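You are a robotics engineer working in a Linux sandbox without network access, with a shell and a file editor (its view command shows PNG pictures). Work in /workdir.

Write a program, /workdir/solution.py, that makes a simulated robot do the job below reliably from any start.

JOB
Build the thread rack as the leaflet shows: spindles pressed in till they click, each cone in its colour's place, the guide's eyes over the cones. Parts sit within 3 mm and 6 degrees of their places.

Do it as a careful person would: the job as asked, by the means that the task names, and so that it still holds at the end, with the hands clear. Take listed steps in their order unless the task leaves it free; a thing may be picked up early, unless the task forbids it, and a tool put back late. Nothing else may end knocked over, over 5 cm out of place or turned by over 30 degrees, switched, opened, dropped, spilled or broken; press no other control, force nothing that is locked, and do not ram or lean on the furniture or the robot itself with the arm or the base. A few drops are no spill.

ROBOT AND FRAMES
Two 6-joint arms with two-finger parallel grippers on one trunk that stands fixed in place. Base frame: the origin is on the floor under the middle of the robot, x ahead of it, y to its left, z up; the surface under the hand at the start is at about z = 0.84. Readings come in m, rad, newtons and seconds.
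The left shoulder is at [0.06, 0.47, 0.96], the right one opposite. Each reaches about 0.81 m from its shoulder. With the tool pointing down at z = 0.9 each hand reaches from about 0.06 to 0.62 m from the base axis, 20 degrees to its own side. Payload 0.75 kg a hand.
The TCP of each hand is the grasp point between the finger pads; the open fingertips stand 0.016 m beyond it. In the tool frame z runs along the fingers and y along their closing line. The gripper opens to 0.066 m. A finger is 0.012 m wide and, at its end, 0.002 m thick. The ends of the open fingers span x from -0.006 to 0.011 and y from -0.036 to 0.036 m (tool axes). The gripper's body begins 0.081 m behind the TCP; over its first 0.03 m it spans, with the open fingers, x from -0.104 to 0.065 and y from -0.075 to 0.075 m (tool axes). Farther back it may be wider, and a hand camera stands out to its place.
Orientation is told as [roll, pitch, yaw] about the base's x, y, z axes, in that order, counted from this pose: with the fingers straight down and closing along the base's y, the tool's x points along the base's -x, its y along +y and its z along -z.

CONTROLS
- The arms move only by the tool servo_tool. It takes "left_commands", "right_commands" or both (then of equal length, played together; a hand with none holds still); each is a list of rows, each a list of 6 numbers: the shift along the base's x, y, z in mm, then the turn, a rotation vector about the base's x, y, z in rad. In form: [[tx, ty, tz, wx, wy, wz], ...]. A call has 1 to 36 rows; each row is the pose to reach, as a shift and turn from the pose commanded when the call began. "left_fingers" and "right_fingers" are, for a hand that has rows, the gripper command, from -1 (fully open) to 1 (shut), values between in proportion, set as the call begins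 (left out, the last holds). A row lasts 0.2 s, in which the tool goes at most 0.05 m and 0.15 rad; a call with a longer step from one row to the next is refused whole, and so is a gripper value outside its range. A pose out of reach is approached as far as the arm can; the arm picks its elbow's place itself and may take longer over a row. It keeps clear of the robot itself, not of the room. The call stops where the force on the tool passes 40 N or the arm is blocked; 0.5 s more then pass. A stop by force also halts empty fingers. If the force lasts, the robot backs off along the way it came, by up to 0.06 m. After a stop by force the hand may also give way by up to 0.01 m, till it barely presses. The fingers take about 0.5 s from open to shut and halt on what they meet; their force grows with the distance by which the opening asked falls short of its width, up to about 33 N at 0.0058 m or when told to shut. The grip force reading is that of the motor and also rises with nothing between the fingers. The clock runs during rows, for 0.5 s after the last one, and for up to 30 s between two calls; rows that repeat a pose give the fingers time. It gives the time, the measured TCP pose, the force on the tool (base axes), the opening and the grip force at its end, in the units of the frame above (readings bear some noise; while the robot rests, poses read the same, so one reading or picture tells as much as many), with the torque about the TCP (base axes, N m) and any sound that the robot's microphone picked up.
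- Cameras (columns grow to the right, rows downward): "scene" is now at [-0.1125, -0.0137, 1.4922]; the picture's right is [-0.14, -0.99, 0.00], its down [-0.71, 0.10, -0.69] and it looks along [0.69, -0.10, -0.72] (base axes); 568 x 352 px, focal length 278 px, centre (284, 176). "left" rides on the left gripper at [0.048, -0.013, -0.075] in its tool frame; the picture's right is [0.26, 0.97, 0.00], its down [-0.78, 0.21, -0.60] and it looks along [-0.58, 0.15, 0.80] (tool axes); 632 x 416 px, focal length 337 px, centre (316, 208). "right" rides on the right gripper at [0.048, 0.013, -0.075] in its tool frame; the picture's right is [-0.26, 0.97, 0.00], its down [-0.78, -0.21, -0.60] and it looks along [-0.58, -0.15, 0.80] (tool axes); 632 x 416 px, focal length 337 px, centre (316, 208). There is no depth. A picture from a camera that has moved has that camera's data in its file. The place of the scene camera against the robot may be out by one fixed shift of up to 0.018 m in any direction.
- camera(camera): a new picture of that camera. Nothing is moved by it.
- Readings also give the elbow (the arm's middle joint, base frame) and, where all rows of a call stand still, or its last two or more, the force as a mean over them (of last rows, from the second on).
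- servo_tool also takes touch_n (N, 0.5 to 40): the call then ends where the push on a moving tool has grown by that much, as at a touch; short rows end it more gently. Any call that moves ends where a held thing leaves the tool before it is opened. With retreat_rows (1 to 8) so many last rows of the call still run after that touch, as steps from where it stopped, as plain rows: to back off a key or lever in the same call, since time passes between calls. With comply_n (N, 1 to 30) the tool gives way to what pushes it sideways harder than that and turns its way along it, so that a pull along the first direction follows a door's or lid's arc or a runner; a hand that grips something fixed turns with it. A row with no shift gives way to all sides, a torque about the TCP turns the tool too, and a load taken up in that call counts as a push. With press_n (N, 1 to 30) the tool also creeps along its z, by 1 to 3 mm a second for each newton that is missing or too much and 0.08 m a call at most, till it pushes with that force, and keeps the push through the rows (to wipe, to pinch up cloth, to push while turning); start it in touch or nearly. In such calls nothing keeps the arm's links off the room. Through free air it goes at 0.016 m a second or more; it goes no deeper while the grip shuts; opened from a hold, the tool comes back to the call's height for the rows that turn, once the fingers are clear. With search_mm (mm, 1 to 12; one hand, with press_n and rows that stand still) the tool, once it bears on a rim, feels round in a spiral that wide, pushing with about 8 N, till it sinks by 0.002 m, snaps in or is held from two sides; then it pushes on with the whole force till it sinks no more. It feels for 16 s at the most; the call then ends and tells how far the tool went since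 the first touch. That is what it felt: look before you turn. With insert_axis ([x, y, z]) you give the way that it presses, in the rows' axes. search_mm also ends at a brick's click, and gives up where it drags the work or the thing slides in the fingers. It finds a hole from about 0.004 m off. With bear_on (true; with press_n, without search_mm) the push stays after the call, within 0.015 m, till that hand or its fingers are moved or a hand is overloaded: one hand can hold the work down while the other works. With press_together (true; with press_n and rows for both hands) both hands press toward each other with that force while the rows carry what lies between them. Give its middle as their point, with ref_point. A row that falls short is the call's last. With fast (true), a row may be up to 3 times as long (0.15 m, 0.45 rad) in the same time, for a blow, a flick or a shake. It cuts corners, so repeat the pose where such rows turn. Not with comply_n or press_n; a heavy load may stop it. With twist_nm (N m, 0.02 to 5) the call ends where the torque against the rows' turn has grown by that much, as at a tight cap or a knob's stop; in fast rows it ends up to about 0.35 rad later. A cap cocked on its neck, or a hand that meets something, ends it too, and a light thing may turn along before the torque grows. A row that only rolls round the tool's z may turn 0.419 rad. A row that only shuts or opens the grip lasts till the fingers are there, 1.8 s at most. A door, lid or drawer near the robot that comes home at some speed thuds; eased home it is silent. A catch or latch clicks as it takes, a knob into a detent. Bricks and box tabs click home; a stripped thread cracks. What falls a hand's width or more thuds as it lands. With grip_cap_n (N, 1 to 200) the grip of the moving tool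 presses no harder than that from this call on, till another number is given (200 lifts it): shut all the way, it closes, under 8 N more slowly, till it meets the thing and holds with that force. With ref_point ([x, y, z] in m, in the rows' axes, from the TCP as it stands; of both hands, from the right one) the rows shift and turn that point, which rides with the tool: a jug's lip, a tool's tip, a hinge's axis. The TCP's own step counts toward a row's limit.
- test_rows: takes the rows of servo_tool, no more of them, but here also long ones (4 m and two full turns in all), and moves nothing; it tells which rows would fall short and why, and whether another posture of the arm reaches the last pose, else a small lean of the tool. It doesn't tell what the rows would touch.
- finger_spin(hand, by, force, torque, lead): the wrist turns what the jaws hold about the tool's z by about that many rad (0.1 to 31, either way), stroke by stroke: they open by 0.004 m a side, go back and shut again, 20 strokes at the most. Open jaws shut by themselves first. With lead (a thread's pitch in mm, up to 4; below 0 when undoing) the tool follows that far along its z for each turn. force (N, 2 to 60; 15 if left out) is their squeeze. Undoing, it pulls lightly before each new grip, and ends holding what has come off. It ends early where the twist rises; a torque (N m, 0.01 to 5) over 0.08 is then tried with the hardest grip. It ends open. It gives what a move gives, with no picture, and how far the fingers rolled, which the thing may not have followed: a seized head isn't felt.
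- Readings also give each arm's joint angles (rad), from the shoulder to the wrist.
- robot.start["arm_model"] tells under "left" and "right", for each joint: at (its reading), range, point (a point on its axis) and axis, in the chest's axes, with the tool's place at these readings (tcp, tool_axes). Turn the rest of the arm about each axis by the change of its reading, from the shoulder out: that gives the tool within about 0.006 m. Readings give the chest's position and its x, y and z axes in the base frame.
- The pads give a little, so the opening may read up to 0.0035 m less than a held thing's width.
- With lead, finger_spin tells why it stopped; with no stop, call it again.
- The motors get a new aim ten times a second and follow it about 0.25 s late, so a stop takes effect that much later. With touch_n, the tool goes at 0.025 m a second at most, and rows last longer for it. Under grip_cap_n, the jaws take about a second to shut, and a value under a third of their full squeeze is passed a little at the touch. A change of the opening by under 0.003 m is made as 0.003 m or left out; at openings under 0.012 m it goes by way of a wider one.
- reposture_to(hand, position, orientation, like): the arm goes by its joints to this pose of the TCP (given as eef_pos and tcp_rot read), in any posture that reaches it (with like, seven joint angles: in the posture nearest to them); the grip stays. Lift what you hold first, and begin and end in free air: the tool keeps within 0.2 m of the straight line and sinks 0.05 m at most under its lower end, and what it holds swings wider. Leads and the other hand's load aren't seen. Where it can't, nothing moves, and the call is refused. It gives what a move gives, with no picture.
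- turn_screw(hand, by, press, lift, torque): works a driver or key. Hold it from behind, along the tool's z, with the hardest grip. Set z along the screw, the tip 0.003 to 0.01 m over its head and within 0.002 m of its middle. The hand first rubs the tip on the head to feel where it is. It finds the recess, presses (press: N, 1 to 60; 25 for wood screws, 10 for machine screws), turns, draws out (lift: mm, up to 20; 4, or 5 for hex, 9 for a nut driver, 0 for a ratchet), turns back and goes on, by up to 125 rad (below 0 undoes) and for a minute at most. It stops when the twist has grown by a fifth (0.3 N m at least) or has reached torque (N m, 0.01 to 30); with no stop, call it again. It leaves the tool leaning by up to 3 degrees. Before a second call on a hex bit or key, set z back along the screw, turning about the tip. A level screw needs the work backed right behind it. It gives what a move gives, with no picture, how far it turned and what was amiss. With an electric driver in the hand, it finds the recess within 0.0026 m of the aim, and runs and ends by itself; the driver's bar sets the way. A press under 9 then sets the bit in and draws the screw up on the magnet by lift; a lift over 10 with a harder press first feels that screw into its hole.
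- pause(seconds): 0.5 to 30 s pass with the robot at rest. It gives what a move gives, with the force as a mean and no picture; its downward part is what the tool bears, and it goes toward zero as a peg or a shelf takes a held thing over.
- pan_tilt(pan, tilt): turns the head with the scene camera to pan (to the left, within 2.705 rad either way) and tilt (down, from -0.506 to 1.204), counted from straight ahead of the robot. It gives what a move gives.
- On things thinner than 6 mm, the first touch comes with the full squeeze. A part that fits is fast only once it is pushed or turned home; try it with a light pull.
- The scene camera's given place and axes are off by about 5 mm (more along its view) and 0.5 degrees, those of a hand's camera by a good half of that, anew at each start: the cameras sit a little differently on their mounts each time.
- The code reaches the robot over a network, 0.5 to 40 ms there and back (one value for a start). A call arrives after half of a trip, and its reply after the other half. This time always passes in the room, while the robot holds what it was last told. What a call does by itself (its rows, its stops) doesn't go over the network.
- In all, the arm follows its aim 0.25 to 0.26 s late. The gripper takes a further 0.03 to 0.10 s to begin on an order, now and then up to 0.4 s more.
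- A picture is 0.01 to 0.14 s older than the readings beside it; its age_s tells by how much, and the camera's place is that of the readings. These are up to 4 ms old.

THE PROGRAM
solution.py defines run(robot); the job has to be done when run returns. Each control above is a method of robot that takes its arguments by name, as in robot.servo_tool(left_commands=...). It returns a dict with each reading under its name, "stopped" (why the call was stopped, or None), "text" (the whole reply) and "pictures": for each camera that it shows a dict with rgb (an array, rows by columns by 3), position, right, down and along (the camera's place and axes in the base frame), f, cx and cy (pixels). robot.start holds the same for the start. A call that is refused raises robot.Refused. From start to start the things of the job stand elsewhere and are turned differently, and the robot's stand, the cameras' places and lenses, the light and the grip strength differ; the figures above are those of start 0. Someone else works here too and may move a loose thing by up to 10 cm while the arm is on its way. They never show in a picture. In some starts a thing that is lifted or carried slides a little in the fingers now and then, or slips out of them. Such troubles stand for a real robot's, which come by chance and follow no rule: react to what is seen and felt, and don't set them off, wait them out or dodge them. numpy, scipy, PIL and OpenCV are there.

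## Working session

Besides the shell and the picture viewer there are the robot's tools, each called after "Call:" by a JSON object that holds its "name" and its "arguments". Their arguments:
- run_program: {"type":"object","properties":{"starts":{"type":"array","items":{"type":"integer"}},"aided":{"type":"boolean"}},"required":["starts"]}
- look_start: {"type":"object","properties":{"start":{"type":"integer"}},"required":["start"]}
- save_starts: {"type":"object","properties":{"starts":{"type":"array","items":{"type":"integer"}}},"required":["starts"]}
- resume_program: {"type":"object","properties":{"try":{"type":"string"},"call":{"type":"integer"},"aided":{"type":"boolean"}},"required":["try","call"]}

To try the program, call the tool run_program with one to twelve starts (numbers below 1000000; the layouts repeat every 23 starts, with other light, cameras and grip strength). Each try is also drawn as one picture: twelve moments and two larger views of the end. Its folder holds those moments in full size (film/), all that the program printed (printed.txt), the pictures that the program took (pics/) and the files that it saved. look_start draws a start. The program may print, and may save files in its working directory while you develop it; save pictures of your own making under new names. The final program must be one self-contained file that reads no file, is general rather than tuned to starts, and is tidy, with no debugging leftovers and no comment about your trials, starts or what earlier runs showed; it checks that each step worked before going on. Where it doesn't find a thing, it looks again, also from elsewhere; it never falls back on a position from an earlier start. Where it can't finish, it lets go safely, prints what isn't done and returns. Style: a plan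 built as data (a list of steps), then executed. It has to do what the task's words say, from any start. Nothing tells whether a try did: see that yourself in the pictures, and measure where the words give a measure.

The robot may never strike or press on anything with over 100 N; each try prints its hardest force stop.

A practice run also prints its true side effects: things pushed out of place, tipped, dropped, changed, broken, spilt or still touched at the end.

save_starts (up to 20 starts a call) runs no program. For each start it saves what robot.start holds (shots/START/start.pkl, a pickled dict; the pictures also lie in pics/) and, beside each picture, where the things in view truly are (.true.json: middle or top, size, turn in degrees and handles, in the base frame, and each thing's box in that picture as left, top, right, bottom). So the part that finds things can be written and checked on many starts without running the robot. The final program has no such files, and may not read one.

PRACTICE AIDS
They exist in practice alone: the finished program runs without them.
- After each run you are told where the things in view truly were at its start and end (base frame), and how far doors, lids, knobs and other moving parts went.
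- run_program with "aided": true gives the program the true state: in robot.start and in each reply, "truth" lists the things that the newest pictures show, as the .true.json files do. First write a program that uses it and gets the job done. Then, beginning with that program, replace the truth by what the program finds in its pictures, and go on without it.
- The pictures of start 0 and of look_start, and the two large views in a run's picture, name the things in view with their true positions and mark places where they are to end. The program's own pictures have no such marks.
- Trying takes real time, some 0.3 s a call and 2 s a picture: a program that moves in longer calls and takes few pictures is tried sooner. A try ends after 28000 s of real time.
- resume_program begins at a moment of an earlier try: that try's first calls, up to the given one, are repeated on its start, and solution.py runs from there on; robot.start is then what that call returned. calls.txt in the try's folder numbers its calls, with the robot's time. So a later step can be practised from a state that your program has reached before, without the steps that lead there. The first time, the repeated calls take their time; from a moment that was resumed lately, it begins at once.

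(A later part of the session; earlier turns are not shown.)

```bash
cd /workdir && wc -l src/*.py && cat src/a_geo.py src/b_solids.py src/c_kit.py src/d_belief.py
```

```text
   115 src/a_geo.py
   177 src/b_solids.py
   149 src/c_kit.py
    76 src/d_belief.py
   331 src/e_vision.py
   195 src/f_arm.py
   170 src/g_cell.py
   388 src/h_lookout.py
   111 src/i_kinds.py
   205 src/j_planner.py
   298 src/k_handler.py
   133 src/l_job.py
  2348 total
"""Builds the thread rack of the leaflet with a two-armed robot."""
import contextlib
import dataclasses
import functools
import itertools
import math

import cv2
import numpy as np
from scipy import ndimage, optimize, spatial
from scipy.spatial.transform import Rotation

# ---------------------------------------------------------------------------
# Poses: 4 x 4 matrices in metres
# ---------------------------------------------------------------------------
MM = 0.001
DEG = math.pi / 180
X, Y, Z = range(3)
UP = np.array([0.0, 0.0, 1.0])
TOOL_DOWN = np.diag([-1.0, 1.0, -1.0])


def turn(vector):
    return cv2.Rodrigues(np.asarray(vector, float))[0]


def turn_of(matrix):
    return Rotation.from_matrix(matrix[:3, :3]).as_rotvec()


def rot(axis, angle):
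    """Turn about axis X, Y or Z; an array of angles gives an array of matrices."""
    i, j = (axis + 1) % 3, (axis + 2) % 3
    out = np.zeros(np.shape(angle) + (3, 3))
    out[..., axis, axis] = 1
    out[..., i, i] = out[..., j, j] = np.cos(angle)
    out[..., j, i] = np.sin(angle)
    out[..., i, j] = -out[..., j, i]
    return out


def pose(place=(0, 0, 0), rotation=None):
    out = np.eye(4)
    out[:3, 3] = place
    if rotation is not None:
        out[:3, :3] = rotation
    return out


def inverse(t):
    return pose(-t[:3, :3].T @ t[:3, 3], t[:3, :3].T)


def apply(t, points):
    return np.asarray(points, float) @ t[:3, :3].T + t[:3, 3]


def moved(t, shift, spin=(0, 0, 0)):
    """The pose shifted, and turned about its own origin, in the outer frame's axes."""
    return pose(t[:3, 3] + shift, turn(spin) @ t[:3, :3])


def lifted(t, height):
    return moved(t, UP * height)


def backed(tool, distance):
    return tool @ pose((0, 0, -distance))


def gap(a, b):
    """Shift and turn that take pose a to pose b."""
    return np.r_[b[:3, 3] - a[:3, 3], turn_of(b[:3, :3] @ a[:3, :3].T)]


def small_move(six):
    return pose(six[:3], turn(six[3:]))


def adjoint(t):
    """Takes a small shift and turn from a pose's own axes to the outer frame."""
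    out = np.zeros((6, 6))
    out[:3, :3] = out[3:, 3:] = t[:3, :3]
    out[:3, 3:] = np.cross(t[:3, 3], t[:3, :3].T).T
    return out


def between(a, b, count):
    """Poses on the straight way from a to b, without a."""
    step = gap(a, b) / count
    return [moved(a, step[:3] * i, step[3:] * i) for i in range(1, count + 1)]


def norm(v):
    return np.sqrt(np.square(v).sum(-1))


def unit(v):
    v = np.asarray(v, float)
    return v / np.maximum(norm(v), 1e-12)[..., None]


def lean(t):
    """Angle between a pose's z axis and the vertical."""
    return math.acos(np.clip(t[2, 2], -1, 1))


def heading(v):
    return math.atan2(v[1], v[0])


def wrap(a, period=2 * math.pi):
    return (a + period / 2) % period - period / 2


# ---------------------------------------------------------------------------
# Solids and the shapes made of them (sizes in mm)
# ---------------------------------------------------------------------------
def thinned(points, spacing):
    return points[np.unique(np.round(points / spacing), axis=0, return_index=True)[1]]


class Hull:
    """A convex solid, given by its corners."""

    def __init__(self, corners):
        self.corners = np.array(corners, float) * MM
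        hull = spatial.ConvexHull(self.corners)
        self.planes = np.unique(hull.equations.round(7), axis=0)
        self.faces = self.corners[hull.simplices]

    def skin(self, spacing):
        """Points all over the surface."""
        points = []
        for face in self.faces:
            n = int(norm(face - face[[1, 2, 0]]).max() / spacing * 2) + 1
            shares = [(i, j, n - i - j) for i in range(n + 1) for j in range(n + 1 - i)]
            points.append(np.array(shares) @ face / n)
        return np.vstack([self.corners, thinned(np.vstack(points), spacing)])

    def distance(self, points):
        return (points @ self.planes[:, :3].T + self.planes[:, 3]).max(1)

    def hides(self, points, eye, margin):
        """Whether the line from each point to the eye passes through the solid."""
        start = points @ self.planes[:, :3].T + self.planes[:, 3] - margin
        rate = (eye - points) @ self.planes[:, :3].T
        cut = -start / np.where(np.abs(rate) < 1e-12, 1e-12, rate)
        entering = rate <= -1e-12
        return (np.where(entering, cut, 0).max(1, initial=0)
                < np.where(entering, 1, cut).min(1, initial=1))


def block(x0, x1, y0, y1, z0, z1):
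    return Hull(list(itertools.product((x0, x1), (y0, y1), (z0, z1))))


class Frustum:
    """A cut cone along z, with radius r0 at z0 and r1 at z1, and perhaps a bore."""

    def __init__(self, z0, r0, z1, r1, bore=0.0, at=(0, 0)):
        self.z0, self.r0, self.z1, self.r1, self.bore = np.array([z0, r0, z1, r1, bore]) * MM
        self.at = np.array([*at, 0.0]) * MM
        self.slope = (self.r1 - self.r0) / (self.z1 - self.z0)
        self.corners = np.vstack([circle(z, r, at, 16)[0] for z, r in ((z0, r0), (z1, r1))])

    def radius(self, z):
        return self.r0 + self.slope * (z - self.z0)

    def skin(self, spacing):
        rings = [(z, self.radius(z)) for z in np.linspace(self.z0, self.z1, int((self.z1 - self.z0) / spacing) + 2)]
        rings += [(z, r) for z in (self.z0, self.z1) for r in np.arange(0, self.radius(z) - spacing / 2, 1.5 * spacing)]
        return np.vstack([circle(z / MM, r / MM, self.at / MM, int(6 * r / spacing) + 4)[0] for z, r in rings])

    def distance(self, points):
        p = points - self.at
        out = norm(p[:, :2]) - self.radius(np.clip(p[:, 2], self.z0, self.z1))
        return np.maximum(out, np.maximum(self.z0 - p[:, 2], p[:, 2] - self.z1))

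    def hides(self, points, eye, margin):
        p, ray = points - self.at, eye - points
        rise = np.where(np.abs(ray[:, 2]) < 1e-9, 1e-9, ray[:, 2])
        ends = np.sort([(self.z0 - margin - p[:, 2]) / rise, (self.z1 + margin - p[:, 2]) / rise], axis=0)
        near, far = np.clip(ends, 0, 1)
        r, growth = self.radius(p[:, 2]) + margin, self.slope * rise
        a = (ray[:, :2] ** 2).sum(1) - growth ** 2
        b = (p[:, :2] * ray[:, :2]).sum(1) - r * growth
        steps = np.array([near, far, np.clip(-b / np.maximum(a, 1e-12), near, far)])
        off_axis = norm(p[:, :2] + steps[..., None] * ray[:, :2])
        inside = (off_axis < r + steps * growth).any(0)
        return (near < far) & inside & (off_axis.max(0) > self.bore - margin)

    def outline(self, eye, count):
        """The two lines along which the side turns away from the eye."""
        e = eye - self.at
        ratio = self.radius(e[2]) / max(math.hypot(e[0], e[1]), 1e-9)
        if abs(ratio) >= 1:
            return []
        angles = heading(e) + np.array([-1, 1]) * math.acos(ratio)
        return [segment(*((self.at + [r * math.cos(a), r * math.sin(a), z]) / MM
                          for z, r in ((self.z0, self.r0), (self.z1, self.r1))), count) for a in angles]


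class Ball:
    def __init__(self, r):
        self.r = r * MM
        self.corners = np.vstack([np.eye(3), -np.eye(3)]) * self.r

    def distance(self, points):
        return norm(points) - self.r

    def hides(self, points, eye, margin):
        ray = eye - points
        nearest = np.clip(-(points * ray).sum(1) / (ray ** 2).sum(1), 0, 1)
        return norm(points + nearest[:, None] * ray) < self.r + margin


def segment(a, b, count=None):
    """Points on a straight edge, and its direction at each."""
    a, b = np.array(a, float), np.array(b, float)
    count = count or int(np.clip(norm(b - a) / 1.5, 5, 60))
    share = (np.arange(count) + 1) / (count + 1)
    return (a + share[:, None] * (b - a)) * MM, np.tile(unit(b - a), (count, 1))


def circle(z, r, at=(0, 0), count=None):
    count = count or int(np.clip(r * 4, 24, 72))
    a = np.arange(count) * 2 * math.pi / count
    points = np.c_[at[0] + r * np.cos(a), at[1] + r * np.sin(a), np.full(count, z)]
    return points * MM, np.c_[-np.sin(a), np.cos(a), np.zeros(count)]


def rectangle(x0, x1, y0, y1, z):
    corners = [(x0, y0, z), (x1, y0, z), (x1, y1, z), (x0, y1, z)]
    return [segment(corners[i - 1], corners[i]) for i in range(4)]


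def uprights(x0, x1, y0, y1, z0, z1):
    return [segment((x, y, z0), (x, y, z1)) for x in (x0, x1) for y in (y0, y1)]


def block_edges(x0, x1, y0, y1, z0, z1):
    return rectangle(x0, x1, y0, y1, z0) + rectangle(x0, x1, y0, y1, z1) + uprights(x0, x1, y0, y1, z0, z1)


class Shape:
    """A kind of thing: its solids, its sharp edges, and the round sides that show an outline."""

    def __init__(self, solids, edges=(), sides=()):
        self.solids, self.edges, self.sides = solids, list(edges), sides
        self.corners = np.vstack([s.corners for s in solids])
        self.middle = (self.corners.min(0) + self.corners.max(0)) / 2
        self.size = norm(self.corners - self.middle).max()
        self.height = self.corners[:, Z].max()

    def skin(self):
        return np.vstack([s.skin(7 * MM) for s in self.solids])

    def contour(self, eye):
        """Points, directions and edge numbers of all that may show as an edge from the eye."""
        lines = list(self.edges)
        for side in self.sides:
            lines += side.outline(eye, int(np.clip((side.z1 - side.z0) / (2 * MM), 4, 40)))
        return (np.vstack([p for p, _ in lines]), np.vstack([d for _, d in lines]),
                np.concatenate([np.full(len(p), i) for i, (p, _) in enumerate(lines)]))

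    def hides(self, points, eye, margin):
        hidden = np.zeros(len(points), bool)
        ray, offset = unit(eye - points), self.middle - points
        near = (offset ** 2).sum(1) - (offset * ray).sum(1) ** 2 < (self.size + abs(margin) * 2) ** 2
        if near.any():
            hidden[near] = np.any([s.hides(points[near], eye, margin) for s in self.solids], axis=0)
        return hidden

    def distance(self, points):
        return np.min([s.distance(points) for s in self.solids], axis=0)


class Squashed(Shape):
    """A soft shape as it looks when it is pressed together along a direction, to a share of its width."""

    def __init__(self, shape, direction, share):
        super().__init__(shape.solids, shape.edges, shape.sides)
        self.press, self.release = (np.eye(3) + (s - 1) * np.outer(direction, direction) for s in (share, 1 / share))

    def contour(self, eye):
        points, directions, lines = super().contour(eye @ self.release)
        return points @ self.press, directions @ self.press, lines

    def hides(self, points, eye, margin):
        return super().hides(points @ self.release, eye @ self.release, margin)
# ---------------------------------------------------------------------------
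# The kit. Each shape has its origin in the middle of its foot.
# ---------------------------------------------------------------------------
TABLE = 0.84
BOARD_TOP = TABLE + 11 * MM
BOARD_HALF = np.array([150, 360]) * MM
TABLE_AREA = np.array([[-210, -600], [280, 600]]) * MM
STAND_PLACES = [(-95, 180), (0, 180), (95, 180)]
MAST_BLOCK_PLACE = (50, 325)
BASE_TOP = 18
HOLE_PLACES = {"left": (-22, 85), "middle": (-22, 0), "right": (-22, -85)}
SOCKET_PLACE = (42, 0)


def round_shape(solids, rims):
    return Shape(solids, [circle(z, r) for z, r in rims], solids)


def make_base():
    slab = (-60, 60, -125, 125, 0, BASE_TOP)
    x = SOCKET_PLACE[0]
    socket = (x - 13.7, x + 13.7, -13.7, 13.7, BASE_TOP, 44)
    edges = block_edges(*slab) + block_edges(*socket) + rectangle(x - 6.6, x + 6.6, -6.6, 6.6, 44)
    return Shape([block(*slab), block(*socket)], edges + [circle(BASE_TOP, 5.35, at) for at in HOLE_PLACES.values()])


def make_guide():
    hub, bar = (-10.7, 10.7, -10.7, 10.7, 0, 21.7), (-4.5, 4.5, -91.3, 91.3, 0.5, 11.5)
    solids, edges = [block(*hub), block(*bar)], block_edges(*hub) + block_edges(*bar)
    for _, y in HOLE_PLACES.values():
        solids += [Frustum(1.5, 8.4, 4.5, 8.4, 5, (-64, y)), block(-56, -4.5, y - 1.3, y + 1.3, 1.7, 4.3)]
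        edges += [circle(3, 8.9, (-64, y)), circle(3, 4.6, (-64, y))]
    return Shape(solids, edges)


BOARD = Shape([block(-150, 150, -360, 360, -11, 0)], rectangle(-148.3, 148.3, -358.3, 358.3, 0))
TABLE_TOP = Shape([block(-212, 470, -610, 610, -100, -11)])
STAND = round_shape([Frustum(0, 13.9, 19.5, 13.9)], [(0, 13.9), (19.5, 13.9)])
MAST_BLOCK = Shape([block(-20, 20, -20, 20, 0, 29.5)], block_edges(-20, 20, -20, 20, 0, 29.5))
LEAFLET = Shape([block(-60, 60, -170, 170, 0, 280)])
BASE = make_base()
GUIDE = make_guide()
SPINDLE = round_shape([Frustum(0, 5, 84, 5), Frustum(84, 5, 90, 3.4)], [(0, 5), (84, 5), (90, 3.4)])
PAD = round_shape([Frustum(0, 27.9, 9, 27.9, 5.6)], [(0, 27.9), (9, 27.9), (9, 5.6), (0, 5.6)])
HOLDER = round_shape([Frustum(0, 18.9, 36, 14.5, 5.55)], [(0, 18.9), (36, 14.5), (36, 5.55), (0, 5.55)])
CONE = round_shape([Frustum(0, 23.5, 9.5, 22.4), Frustum(9.5, 27.7, 97, 19), Frustum(97, 10.3, 106, 9.5, 6.9)],
                   [(0, 23.5), (9.5, 27.7), (97, 19), (97, 10.3), (106, 9.5), (106, 6.9), (0, 20.9)])
MAST = Shape([block(-6, 6, -6, 6, 0, 196), block(-4.5, 4.5, -4.5, 4.5, 196, 200)],
             block_edges(-6, 6, -6, 6, 0, 196) + rectangle(-4.5, 4.5, -4.5, 4.5, 200))

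# ---------------------------------------------------------------------------
# The robot's build
# ---------------------------------------------------------------------------
SIDES = {"left": 1, "right": -1}
SHOULDER = np.array([0.06, 0.47, 0.96])
UPPER_ARM, FOREARM, HAND = np.array([0.06, 0.0, 0.3]), 0.3, 0.1997
WRIST_TO_TOOL = rot(Y, math.pi / 2)
LOWEST = np.array([-2.0, -1.5, 0.42, -2.97, 0.14, -2.97])
HIGHEST = np.array([2.0, 1.15, 2.7, 2.97, 2.1, 2.97])
WIDEST = 66 * MM
PADS_GIVE = 1.3 * MM
DECK = Shape([block(-200, 220, -700, 700, 600, 835)])
CAMERA_AXES = np.array([[-0.2562, 0.9666, 0], [-0.7758, -0.2056, -0.5965], [-0.5766, -0.1528, 0.8026]]).T


def make_finger(side):
    """One finger in the tool's axes, with the gripper shut."""
    def mirrored(points):
        return [(x, side * y, z) for x, y, z in points]

    a, b, inner, lower, outer = mirrored([(9.54, 0.32, 16.35), (-0.56, -0.05, 15.44), (18.75, 5.7, -35),
                                          (-18.54, 4.93, -35), (20.12, 21.91, -35)])
    blade = [a, b, inner, lower, outer] + mirrored([(-0.5, 1.5, 15.4), (-18.5, 21.9, -35)])
    root = mirrored((x, y, z) for x, z in ((19, -35), (27.5, -45), (28.8, -52), (24, -59), (-18.5, -35), (-24, -59))
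                    for y in (1.6 - 0.1 * z, 7 - 0.43 * z))
    slide = mirrored(itertools.product((-22, 20), (3, 34), (-59, -83)))
    return Shape([Hull(blade), Hull(root), Hull(slide)], [segment(a, b, 6), segment(b, lower), segment(a, outer)])


FINGERS = {side: make_finger(side) for side in (1, -1)}
PALM = Shape([block(-30, 26, -75, 75, -111, -83), block(-30, 30, -30, 30, -175, -111),
              Hull([(x, y, z) for y in (-23, 23) for x, z in ((-102, -95), (-112, -117), (-100, -135), (-70, -150),
                                                               (-30, -150), (-30, -111))])])
CAMERA_CASES = {side: Shape([block(26, 67, -side * 27, -side * 2, -102, -74)]) for side in (1, -1)}
LIMB_SHARES = np.array([0, 0.3, 0.55, 0.8, 1, 1.2, 1.35, 1.5, 1.65, 1.78, 1.9, 2, 2.2])
LIMB_WEIGHTS = np.clip(1 - np.abs(LIMB_SHARES[:, None] - np.arange(4)), 0, 1)
LIMB_BALLS = [Shape([Ball(r)]) for r in (90, 60, 60, 65, 70, 55, 40, 40, 45, 55, 55, 50, 45)]


def camera_mount(side):
    """Where a hand's camera is meant to sit, in the tool's axes."""
    mirror = np.diag([1, -side, 1])
    axes = Rotation.from_matrix(mirror @ CAMERA_AXES @ np.diag([-side, 1, 1])).as_matrix()
    return pose((0.048, -side * 0.013, -0.075), axes)


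def links(shoulder, q):
    """For joint angles (..., 6): the tool's pose, the joints' axes, and shoulder, elbow, wrist and TCP."""
    q = np.asarray(q, float)
    upper = rot(Z, q[..., 0]) @ rot(Y, q[..., 1])
    fore = upper @ rot(Y, q[..., 2] - math.pi / 2) @ rot(X, q[..., 3])
    hand = fore @ rot(Y, q[..., 4]) @ rot(X, q[..., 5])
    elbow = shoulder + upper @ UPPER_ARM
    wrist = elbow + fore[..., X] * FOREARM
    tool = np.zeros(q.shape[:-1] + (4, 4))
    tool[..., :3, :3], tool[..., :3, 3], tool[..., 3, 3] = hand @ WRIST_TO_TOOL, wrist + hand[..., X] * HAND, 1
    zero = np.zeros_like(elbow)
    axes = np.stack([zero + UP, upper[..., Y], upper[..., Y], fore[..., X], fore[..., Y], hand[..., X]], -2)
    return tool, axes, np.stack([zero + shoulder, elbow, wrist, tool[..., :3, 3]], -2)


def joint_angles(shoulder, tool):
    """Joint angles for tool poses (..., 4, 4), elbow up; a pose out of reach gets a straight arm."""
    wrist = tool[..., :3, 3] - HAND * tool[..., :3, Z] - shoulder
    upper, crook, span = norm(UPPER_ARM), math.atan2(UPPER_ARM[X], UPPER_ARM[Z]), norm(wrist)
    bend = np.arccos(np.clip((span ** 2 - upper ** 2 - FOREARM ** 2) / (2 * upper * FOREARM), -1, 1))
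    rise = np.arcsin(wrist[..., Z] / span) + np.arctan2(FOREARM * np.sin(bend), upper + FOREARM * np.cos(bend))
    waist = np.arctan2(wrist[..., Y], wrist[..., X])
    m = np.swapaxes(rot(Z, waist) @ rot(Y, bend - rise), -1, -2) @ tool[..., :3, :3] @ WRIST_TO_TOOL.T
    return np.stack([waist, math.pi / 2 - crook - rise, bend + crook, np.arctan2(m[..., 1, 0], -m[..., 2, 0]),
                     np.arccos(np.clip(m[..., 0, 0], -1, 1)), np.arctan2(m[..., 0, 1], m[..., 0, 2])], -1)


def joint_twists(shoulder, q):
    """Shift (of the origin) and turn that one radian of each joint gives: (..., 6 joints, 6)."""
    _, axes, points = links(shoulder, q)
    return np.concatenate([np.cross(points[..., [0, 0, 1, 2, 2, 2], :], axes), axes], -1)


def weight_torques(shoulder, q):
    """Torque of the arm's own weight about each joint, in N m."""
    tool, _, points = links(shoulder, q)
    middles = np.stack([0.32 * points[..., 0, :] + 0.68 * points[..., 1, :], points[..., 1:3, :].mean(-2),
                        tool[..., :3, :] @ np.array([-0.008, 0, -0.11, 1])], -2)
    carried = np.array([[0, 0, 0], [1, 1, 1], [0, 1, 1], [0, 0, 1], [0, 0, 1], [0, 0, 1]]) * [7.8, 7.4, 6.4]
    twists, moments = joint_twists(shoulder, q), carried @ middles
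    return twists[..., 4] * moments[..., X] - twists[..., 3] * moments[..., Y] - twists[..., Z] * carried.sum(1)


def joint_room(q):
    """How far the joint nearest to its limit is from it."""
    return np.minimum(q - LOWEST, HIGHEST - q).min(-1)


def grip_axes(azimuth, tilt):
    """The tool's axes with level fingers and the camera on top, leaning from straight down by tilt."""
    return rot(Z, azimuth) @ rot(Y, -tilt) @ np.diag([1.0, -1.0, -1.0])


# ---------------------------------------------------------------------------
# What is believed of where things, hands and cameras are: one Kalman filter
# ---------------------------------------------------------------------------
def doubts(shift, spin):
    """Six standard deviations from millimetres and degrees, each given as one number or three."""
    return np.r_[np.broadcast_to(shift, 3) * MM, np.broadcast_to(spin, 3) * DEG]


class Belief:
    """The values and the covariance of all corrections."""

    def __init__(self):
        self.value, self.cov = np.zeros(0), np.zeros((0, 0))

    def add(self, deviations):
        part = slice(len(self.value), len(self.value) + len(deviations))
        self.value, self.cov = np.pad(self.value, (0, len(deviations))), np.pad(self.cov, (0, len(deviations)))
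        self.cov[part, part] = np.diag(np.square(deviations))
        return part

    def fade(self, part, keep, cov):
        """Keeps only a share of what is known of a part; the rest gives way to cov."""
        self.value[part] *= keep
        self.cov[part, :] *= keep
        self.cov[:, part] *= keep
        self.cov[part, part] += (1 - keep ** 2) * cov


class Body:
    """Something whose pose is an offset from its parent's, with a correction that the belief holds."""
    may_move = False

    def __init__(self, belief, name, shape=None, rim=-0.1 * MM):
        self.belief, self.name, self.shape, self.rim = belief, name, shape, rim
        self.part = belief.add(np.zeros(6))
        self.parent, self.offset, self.missing = None, None, False

    @property
    def pose(self):
        own = self.offset @ small_move(self.belief.value[self.part])
        return self.parent.pose @ own if self.parent else own

    @property
    def known(self):
        return self.offset is not None and not self.missing and (self.parent is None or self.parent.known)

    @property
    def middle(self):
        return apply(self.pose, self.shape.middle)

    def sway(self):
        """How the body shifts and turns with each number of the belief."""
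        out = self.parent.sway() if self.parent else np.zeros((6, len(self.belief.value)))
        out[:, self.part] += adjoint(self.pose)
        return out

    def spread(self, deviations, about):
        axes = np.eye(6) if about is None else adjoint(inverse(self.pose) @ about)
        return axes * np.square(deviations) @ axes.T

    def put(self, where, deviations, parent=None, about=None):
        """Begins anew with this pose, doubted along and about the axes of the pose `about` (or its own)."""
        self.parent, self.offset = parent, inverse(parent.pose) @ where if parent else where
        self.belief.value[self.part], self.missing = 0, False
        self.belief.fade(self.part, 0, self.spread(deviations, about))

    def loosen(self, deviations, about=None):
        self.belief.cov[self.part, self.part] += self.spread(deviations, about)

    def jolt(self):
        """What an unnoticed jolt would add to the belief's covariance."""
        out = np.zeros_like(self.belief.cov)
        out[self.part, self.part] = self.spread(*self.jolt_doubt())
        return out
```

```bash
cd /workdir && cat src/e_vision.py
```

```text
# ---------------------------------------------------------------------------
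# Seeing: the edges of the shapes are fitted to the edges in a picture
# ---------------------------------------------------------------------------
GAMMA = 2.2
DIRECTIONS = 12
NEAR_REACHES = [4, 3, 2, 1.5, 1.2, 1, 1]
WIDE_REACHES = [6.5] + NEAR_REACHES
FAR_REACHES = [12, 9] + WIDE_REACHES
AGREEING = 0.25


@dataclasses.dataclass(frozen=True)
class Tint:
    """A colour as logarithms of red to green, blue to green and brightness, in light that gives the mat its tint."""
    mean: tuple
    spread: tuple


MAT_TINT = np.array([-0.28, 0.01, 0.0])
MAT_IN_ANY_LIGHT = [Tint(MAT_TINT + np.array([1, -0.75, 0]) * warmth, (0.08, 0.08, 9.0))
                    for warmth in (0.02, 0.1, -0.06, 0.17, -0.13)]


def vivid(image):
    grey = image.mean(2, keepdims=True)
    return grey + 1.5 * (image - grey)


def peaks(scores, least, radius, count):
    """(row, column) of the highest scores that lie well apart."""
    scores, found = scores.copy(), []
    while len(found) < count and scores.max() > least:
        found.append(np.unravel_index(scores.argmax(), scores.shape))
        cv2.circle(scores, (int(found[-1][1]), int(found[-1][0])), int(radius), 0, -1)
    return found


def rod_scores(rgb, shown, length, width):
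    """For each pixel, how well a rod through it stands out from the ground at its sides and ends, and its heading."""
    ground = cv2.medianBlur(rgb.astype(np.uint8), 2 * int(2 * width) + 1)
    contrast = np.square(np.log((rgb + 20) / (ground + 20.0))).sum(2)
    standing_out = (contrast / (contrast + 0.06) * shown).astype(np.float32)
    best, headings, half = np.zeros(shown.shape, np.float32), np.zeros(shown.shape), int(length / 2 + 3 * width)
    half_rod, flank = (length / 4, 0, length / 2), (0, 1.3 * width, length)
    end = (length / 2 + 1.6 * width, 0, 2 * width)
    for angle in np.arange(0, 180, 4) * DEG:
        along, across = np.tensordot(rot(Z, -angle)[:2, :2], np.indices((2 * half + 1,) * 2)[::-1] - half, 1)
        patches = [(np.abs(along - side * a) < size / 2) & (np.abs(across - side * b) < width / 2)
                   for a, b, size in (half_rod, flank, end) for side in (-1, 1)]
        means = [cv2.filter2D(standing_out, -1, patch / patch.sum()) for patch in patches]
        score = np.min(means[:2], 0) - np.max(means[2:], 0)
        best, headings = np.maximum(best, score), np.where(score > best, angle, headings)
    return best, headings


@dataclasses.dataclass
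class Trace:
    """The part of a body's contour that a camera should see, in the body's own axes."""
    points: np.ndarray
    directions: np.ndarray
    weights: np.ndarray


class View:
    """One picture and the camera that took it."""

    def __init__(self, picture, camera, arm):
        self.camera, self.arm, self.focal, self.sights = camera, arm, picture["f"], {}
        self.centre = np.array([picture["cx"], picture["cy"]]) - 0.5
        self.rgb = np.asarray(picture["rgb"], np.float32)
        self.size = np.array(self.rgb.shape[1::-1])
        self.light = cv2.GaussianBlur(vivid((self.rgb / 255) ** GAMMA), (0, 0), 0.6)
        red, green, blue = np.moveaxis(np.log(cv2.GaussianBlur(self.rgb, (0, 0), 0.8) + 8), 2, 0)
        self.tints = np.dstack([red - green, blue - green, (red + green + blue) / 3 - 4])

    def project(self, points):
        local = apply(inverse(self.camera.pose), points)
        return self.centre + self.focal * local[..., :2] / np.maximum(local[..., 2:], 1e-3)

    def shows(self, pixels):
        return ((pixels > 4) & (pixels < self.size - 5)).all(-1)

    def point_at(self, pixels, height):
        """Where the rays of these pixels meet a level plane."""
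        eye = self.camera.pose
        rays = (np.asarray(pixels) - self.centre) / self.focal @ eye[:3, :2].T + eye[:3, Z]
        return eye[:3, 3] + rays * (height - eye[Z, 3]) / np.minimum(rays[..., Z:], -1e-3)

    def rates(self, points):
        """Pixels of some points, their depth, and how the pixels move with a shift and turn of the points."""
        eye = self.camera.pose
        local = apply(inverse(eye), points)
        depth = np.maximum(local[:, Z:], 1e-3)
        slopes = local[:, :2] / depth
        by_shift = (eye[:3, :2].T - slopes[..., None] * eye[:3, Z]) * (self.focal / depth)[..., None]
        by_turn = np.cross(points[:, None], by_shift)
        return self.centre + self.focal * slopes, depth[:, 0], np.concatenate([by_shift, by_turn], -1)

    def lay_out(self, trace, where):
        """Pixels, their normals, depths and rates for a trace at a pose."""
        pixels, depth, rates = self.rates(apply(where, trace.points))
        along = unit(np.einsum("nij,nj->ni", rates[..., :3], trace.directions @ where[:3, :3].T))
        return pixels, np.c_[-along[:, 1], along[:, 0]], depth, rates

    def trace(self, shape, where, blockers):
        """Works out which edges of a shape show; blockers are (shape, pose, margin)."""
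        eye = self.camera.pose[:3, 3]
        points, directions, lines = shape.contour(apply(inverse(where), eye))
        pixels, normals, depth, _ = self.lay_out(Trace(points, directions, None), where)
        shown = np.flatnonzero(self.shows(pixels) & (depth > 0.02))
        for other, place, margin in [(shape, where, -0.05 * MM)] + blockers:
            if len(shown):
                back = inverse(place)
                shown = shown[~other.hides(apply(back @ where, points[shown]), apply(back, eye), margin)]
        shown = shown[np.unique(np.c_[lines[shown], pixels[shown] // 2], axis=0, return_index=True)[1]]
        pixels, normals, lines = pixels[shown], normals[shown], lines[shown]
        apart = pixels[:, None] - pixels
        blurred_together = ((norm(apart) < 12) & (np.abs((apart * normals[:, None]).sum(-1)) < 2.5)
                            & (lines[:, None] != lines) & (np.abs(normals @ normals.T) > 0.9)).any(1)
        weights = np.minimum(1, 5 / np.bincount(lines)[lines]) * np.where(blurred_together, 0.15, 1)
        return Trace(points[shown], directions[shown], weights)

    def nearest_edges(self, pixels, normals, reach):
        """For each point, the offset of the likeliest edge along its normal, and how clear that edge is."""
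        half = int(max(3, 2.5 * reach)) * 2 + 2
        steps = np.arange(-half, half + 1) / 2
        sideways = np.c_[normals[:, 1], -normals[:, 0]]
        profile = 0
        for aside in (-1, 0, 1):
            grid = ((pixels + aside * sideways)[:, None] + steps[:, None] * normals[:, None]).astype(np.float32)
            profile = profile + cv2.remap(self.light, grid, None, cv2.INTER_CUBIC, borderMode=cv2.BORDER_REPLICATE) / 3
        slope = norm(profile[:, 2:] - profile[:, :-2])
        before, here, after, steps = slope[:, :-2], slope[:, 1:-1], slope[:, 2:], steps[2:-2]
        level = np.maximum(profile[:, 2:-2].mean(-1), 0.004)
        strength = here * 255 / GAMMA * level ** (1 / GAMMA - 1)
        score = np.where((here >= before) & (here > after), strength / (strength + 12), 0)
        best = np.arange(len(pixels)), (score * np.exp(-0.5 * (steps / reach) ** 2)).argmax(1)
        bend = np.minimum(before[best] - 2 * here[best] + after[best], -1e-9)
        offsets = steps[best[1]] + 0.5 * np.clip(0.5 * (before[best] - after[best]) / bend, -0.5, 0.5)
        return offsets, (score[best] > 0) * strength[best] ** 2 / (strength[best] ** 2 + 36)

    def support(self, trace, where):
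        """The share of a trace that lies on edges of the picture."""
        if len(trace.points) == 0:
            return 0.0
        offsets, clear = self.nearest_edges(*self.lay_out(trace, where)[:2], 1.5)
        return float(np.mean(np.minimum(1, 1.5 * clear) * np.exp(-0.5 * (offsets / 0.8) ** 2)))

    def edge_maps(self):
        """How much each pixel looks like an edge, for each direction of the edge's normal."""
        image = cv2.GaussianBlur(vivid(self.rgb), (0, 0), 1.0)
        dx, dy = cv2.Sobel(image, -1, 1, 0) / 8, cv2.Sobel(image, -1, 0, 1) / 8
        xx, xy, yy = (dx * dx).sum(2), (dx * dy).sum(2), (dy * dy).sum(2)
        angles = np.arange(DIRECTIONS, dtype=np.float32)[:, None, None] * math.pi / DIRECTIONS
        slopes = np.sqrt(np.abs((xx + yy) / 2 + (xx - yy) / 2 * np.cos(2 * angles) + xy * np.sin(2 * angles)))
        excess = np.maximum(slopes - np.roll(slopes, DIRECTIONS // 2, 0), 0)
        return excess / (excess + 3)

    def slide(self, pixels, normals, reach, slack=0):
        """Slides a contour over the picture: the best few (score, shift) within reach."""
        rim = reach + slack
        total, chosen = 0, np.unique(np.linspace(0, len(pixels) - 1, 90).astype(int))
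        kinds = np.round(np.arctan2(normals[:, 1], normals[:, 0]) * DIRECTIONS / math.pi).astype(int) % DIRECTIONS
        for pixel, kind in zip(pixels[chosen], kinds[chosen]):
            window = cv2.getRectSubPix(self.edge_maps[kind], (2 * rim + 1,) * 2, tuple(pixel))
            total = total + (cv2.dilate(window, np.ones((2 * slack + 1,) * 2)) if slack else window)
        total = cv2.GaussianBlur(total / len(chosen), (0, 0), 0.5 + slack / 2)
        total -= np.median(total)
        rows, columns = np.nonzero(total == cv2.dilate(total, np.ones((5, 5))))
        return [(float(total[rows[i], columns[i]]), np.array([columns[i], rows[i]]) - rim)
                for i in np.argsort(-total[rows, columns])[:4]]

    def likeness(self, tint, rows=slice(None), columns=slice(None)):
        return np.exp(-0.5 * (((self.tints[rows, columns] - tint.mean) / tint.spread) ** 2).sum(-1)).astype(np.float32)

    def tinted(self, kind, where):
        """How well the picture's colours suit a thing of this kind at this pose."""
        core = np.vstack([0.6 * s.corners + 0.4 * s.corners.mean(0) for s in kind.shape.solids[kind.coloured]])
        pixels = self.project(apply(where, core))
        columns, rows = pixels[self.shows(pixels)].round().astype(int).T
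        return float(self.likeness(kind.tint, rows, columns).sum() / len(pixels))

    def sees(self, body, needed=0.4):
        support, count = self.sights.get(body, (0, 0))
        return support > needed and count >= 15

    def misses(self, body, needed=0.4):
        support, count = self.sights.get(body, (0, 0))
        return support <= needed and count >= 30


def rough_shifts(view, traces):
    """Finds roughly where each body's contour lies, so that the shifts of all agree with the belief."""
    belief, eye_sway = view.camera.belief, view.camera.sway()
    entries = []
    for body, trace in traces.items():
        if len(trace.points) < 12 or body.shape is BOARD:
            continue
        pixels, normals, _, rates = view.lay_out(trace, body.pose)
        sway, middle = body.sway() - eye_sway, rates.mean(0)
        cov = sway @ belief.cov @ sway.T
        doubt = math.sqrt(np.trace(middle @ cov @ middle.T))
        warp = math.sqrt(np.einsum("nij,jk,nik->", rates - middle, cov, rates - middle) / len(rates))
        found = view.slide(pixels, normals, int(np.clip(3 * doubt + 3, 6, 80)), int(min(warp / 1.5, 4)))
        worth = 40 * min(1.0, len(pixels) / 40)
        entries.append((body, middle @ sway, 1.5 + warp / 2, [(worth * (s - 0.12), at) for s, at in found]))
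    if not entries:
        return {}
    entries.sort(key=lambda entry: -entry[3][0][0])
    rates = np.vstack([entry[1] for entry in entries])
    cov = rates @ belief.cov @ rates.T + np.diag(np.repeat([entry[2] ** 2 for entry in entries], 2))
    beam = [(0.0, {})]
    for i, entry in enumerate(entries):
        beam += [(gain + worth, {**shifts, i: at}) for gain, shifts in beam for worth, at in entry[3] if worth > 0]

        def cost(guess):
            rows = [2 * k + axis for k in guess[1] for axis in (0, 1)]
            shifts = np.ravel(list(guess[1].values()))
            return shifts @ np.linalg.solve(cov[np.ix_(rows, rows)], shifts) / 2 - guess[0]

        beam = sorted(beam, key=cost)[:8]
    return {entries[i][0]: at for i, at in beam[0][1].items()}


@dataclasses.dataclass
class Fit:
    """A state of the belief, what the picture adds to the state before, and (support, points in view) of each body."""
    value: np.ndarray
    cov: np.ndarray
    information: np.ndarray
    pull: np.ndarray
    sights: dict = None

    def gain_over(self, other):
        return sum((support - other.sights[body][0]) * min(count, other.sights[body][1], 150)
                   for body, (support, count) in self.sights.items())


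def posterior(cov, information):
    out = np.linalg.solve(np.eye(len(cov)) + cov @ information, cov)
    return (out + out.T) / 2


class Observation:
    """Refines the belief from one picture. Blockers are (shape, pose, margin) of what is not fitted."""

    def __init__(self, view, bodies, blockers):
        self.view, self.bodies, self.blockers, self.belief = view, bodies, blockers, view.camera.belief
        self.value, self.cov = self.belief.value.copy(), self.belief.cov.copy()

    def traces(self, chosen):
        solids = {body: (body.shape, body.pose, body.rim) for body in self.bodies if body.known}
        return {body: self.view.trace(body.shape, body.pose,
                                      self.blockers + [solid for other, solid in solids.items() if other is not body])
                for body in chosen}

    def fit_edges(self, bodies, shifts, reaches):
        """Moves the belief till the bodies' edges lie on the picture's, first by the shifts, then by the reaches."""
        view, belief = self.view, self.belief
        for stage, reach in enumerate([None] * bool(shifts) + reaches):
            if stage < 2 or reach in (4, 1.5):
                traces = self.traces(bodies)
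            information, pull, eye_sway = np.zeros_like(self.cov), np.zeros_like(self.value), view.camera.sway()
            for body, trace in traces.items():
                if len(trace.points) < 4 or (reach is None and body not in shifts):
                    continue
                pixels, normals, depth, rates = view.lay_out(trace, body.pose)
                if reach is None:
                    offsets, weights = normals @ shifts[body], np.full(len(pixels), 1.5 / len(pixels))
                else:
                    offsets, clear = view.nearest_edges(pixels, normals, reach)
                    noise = (0.4 * reach) ** 2 + (0.3 * MM * view.focal / depth) ** 2
                    weights = trace.weights * clear / (1 + (offsets / (0.5 * reach)) ** 2) / noise
                rows, sway = np.einsum("ni,nij->nj", normals, rates), body.sway() - eye_sway
                information += sway.T @ (rows.T * weights @ rows) @ sway
                pull += sway.T @ (rows.T @ (weights * offsets))
            pull += information @ (belief.value - self.value)
            cov = posterior(belief.cov, information)
            belief.value = self.value + cov @ pull
        return Fit(belief.value, cov, information, pull)

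    def attempt(self, cov, reaches, fresh=(), start=None):
        """One fit, from the belief or from an earlier fit, and once more without the bodies that do not agree."""
        self.belief.value, self.belief.cov = self.value, cov
        if start:
            shifts, chosen = {}, [body for body in self.bodies if start.sights[body][0] > AGREEING]
        else:
            shifts = rough_shifts(self.view, self.traces([body for body in self.bodies if body not in fresh]))
            shifts.update({body: np.zeros(2) for body in fresh})
            chosen = [body for body in self.bodies if body in shifts or body.shape is BOARD]
        for _ in range(2):
            self.belief.value = start.value if start else self.value
            fit = self.fit_edges(chosen, shifts, reaches)
            fit.sights = {body: (self.view.support(trace, body.pose), len(trace.points))
                          for body, trace in self.traces(self.bodies).items()}
            agreeing = [body for body, (support, count) in fit.sights.items() if support > AGREEING and count >= 6]
            if set(agreeing) == set(chosen):
                break
            chosen = agreeing
        return fit

    def least_doubt(self, fit, jolts):
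        """The belief's covariance with only those jolts added that it takes to explain a fit."""
        def surprise(cov):
            return (np.linalg.slogdet(np.eye(len(cov)) + cov @ fit.information)[1]
                    - fit.pull @ posterior(cov, fit.information) @ fit.pull)

        cov = self.cov
        for _ in jolts:
            wider = min((cov + jolt for jolt in jolts), key=surprise)
            if surprise(wider) > surprise(cov) - 4:
                break
            cov = wider
        return cov

    def refine(self, fresh=(), reaches=NEAR_REACHES):
        """The fresh bodies have just been found in this picture. If others fit badly, they or the camera may
        have been jolted. Returns (support, points in view) for each body."""
        fit = self.attempt(self.cov, reaches, fresh)
        poor = [body for body, (support, count) in fit.sights.items()
                if support < 0.78 and count >= 25 and body.may_move and body not in fresh]
        if poor:
            self.belief.value = self.value
            jolts = [body.jolt() for body in poor + [self.view.arm] if body]
            second = self.attempt(self.cov + sum(jolts), FAR_REACHES, fresh)
            if second.gain_over(fit) > 8:
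                second = self.attempt(self.least_doubt(second, jolts), NEAR_REACHES[1:], start=second)
                fit = second if second.gain_over(fit) > 8 else fit
        self.belief.value, self.belief.cov = fit.value.copy(), fit.cov
        return fit.sights
```

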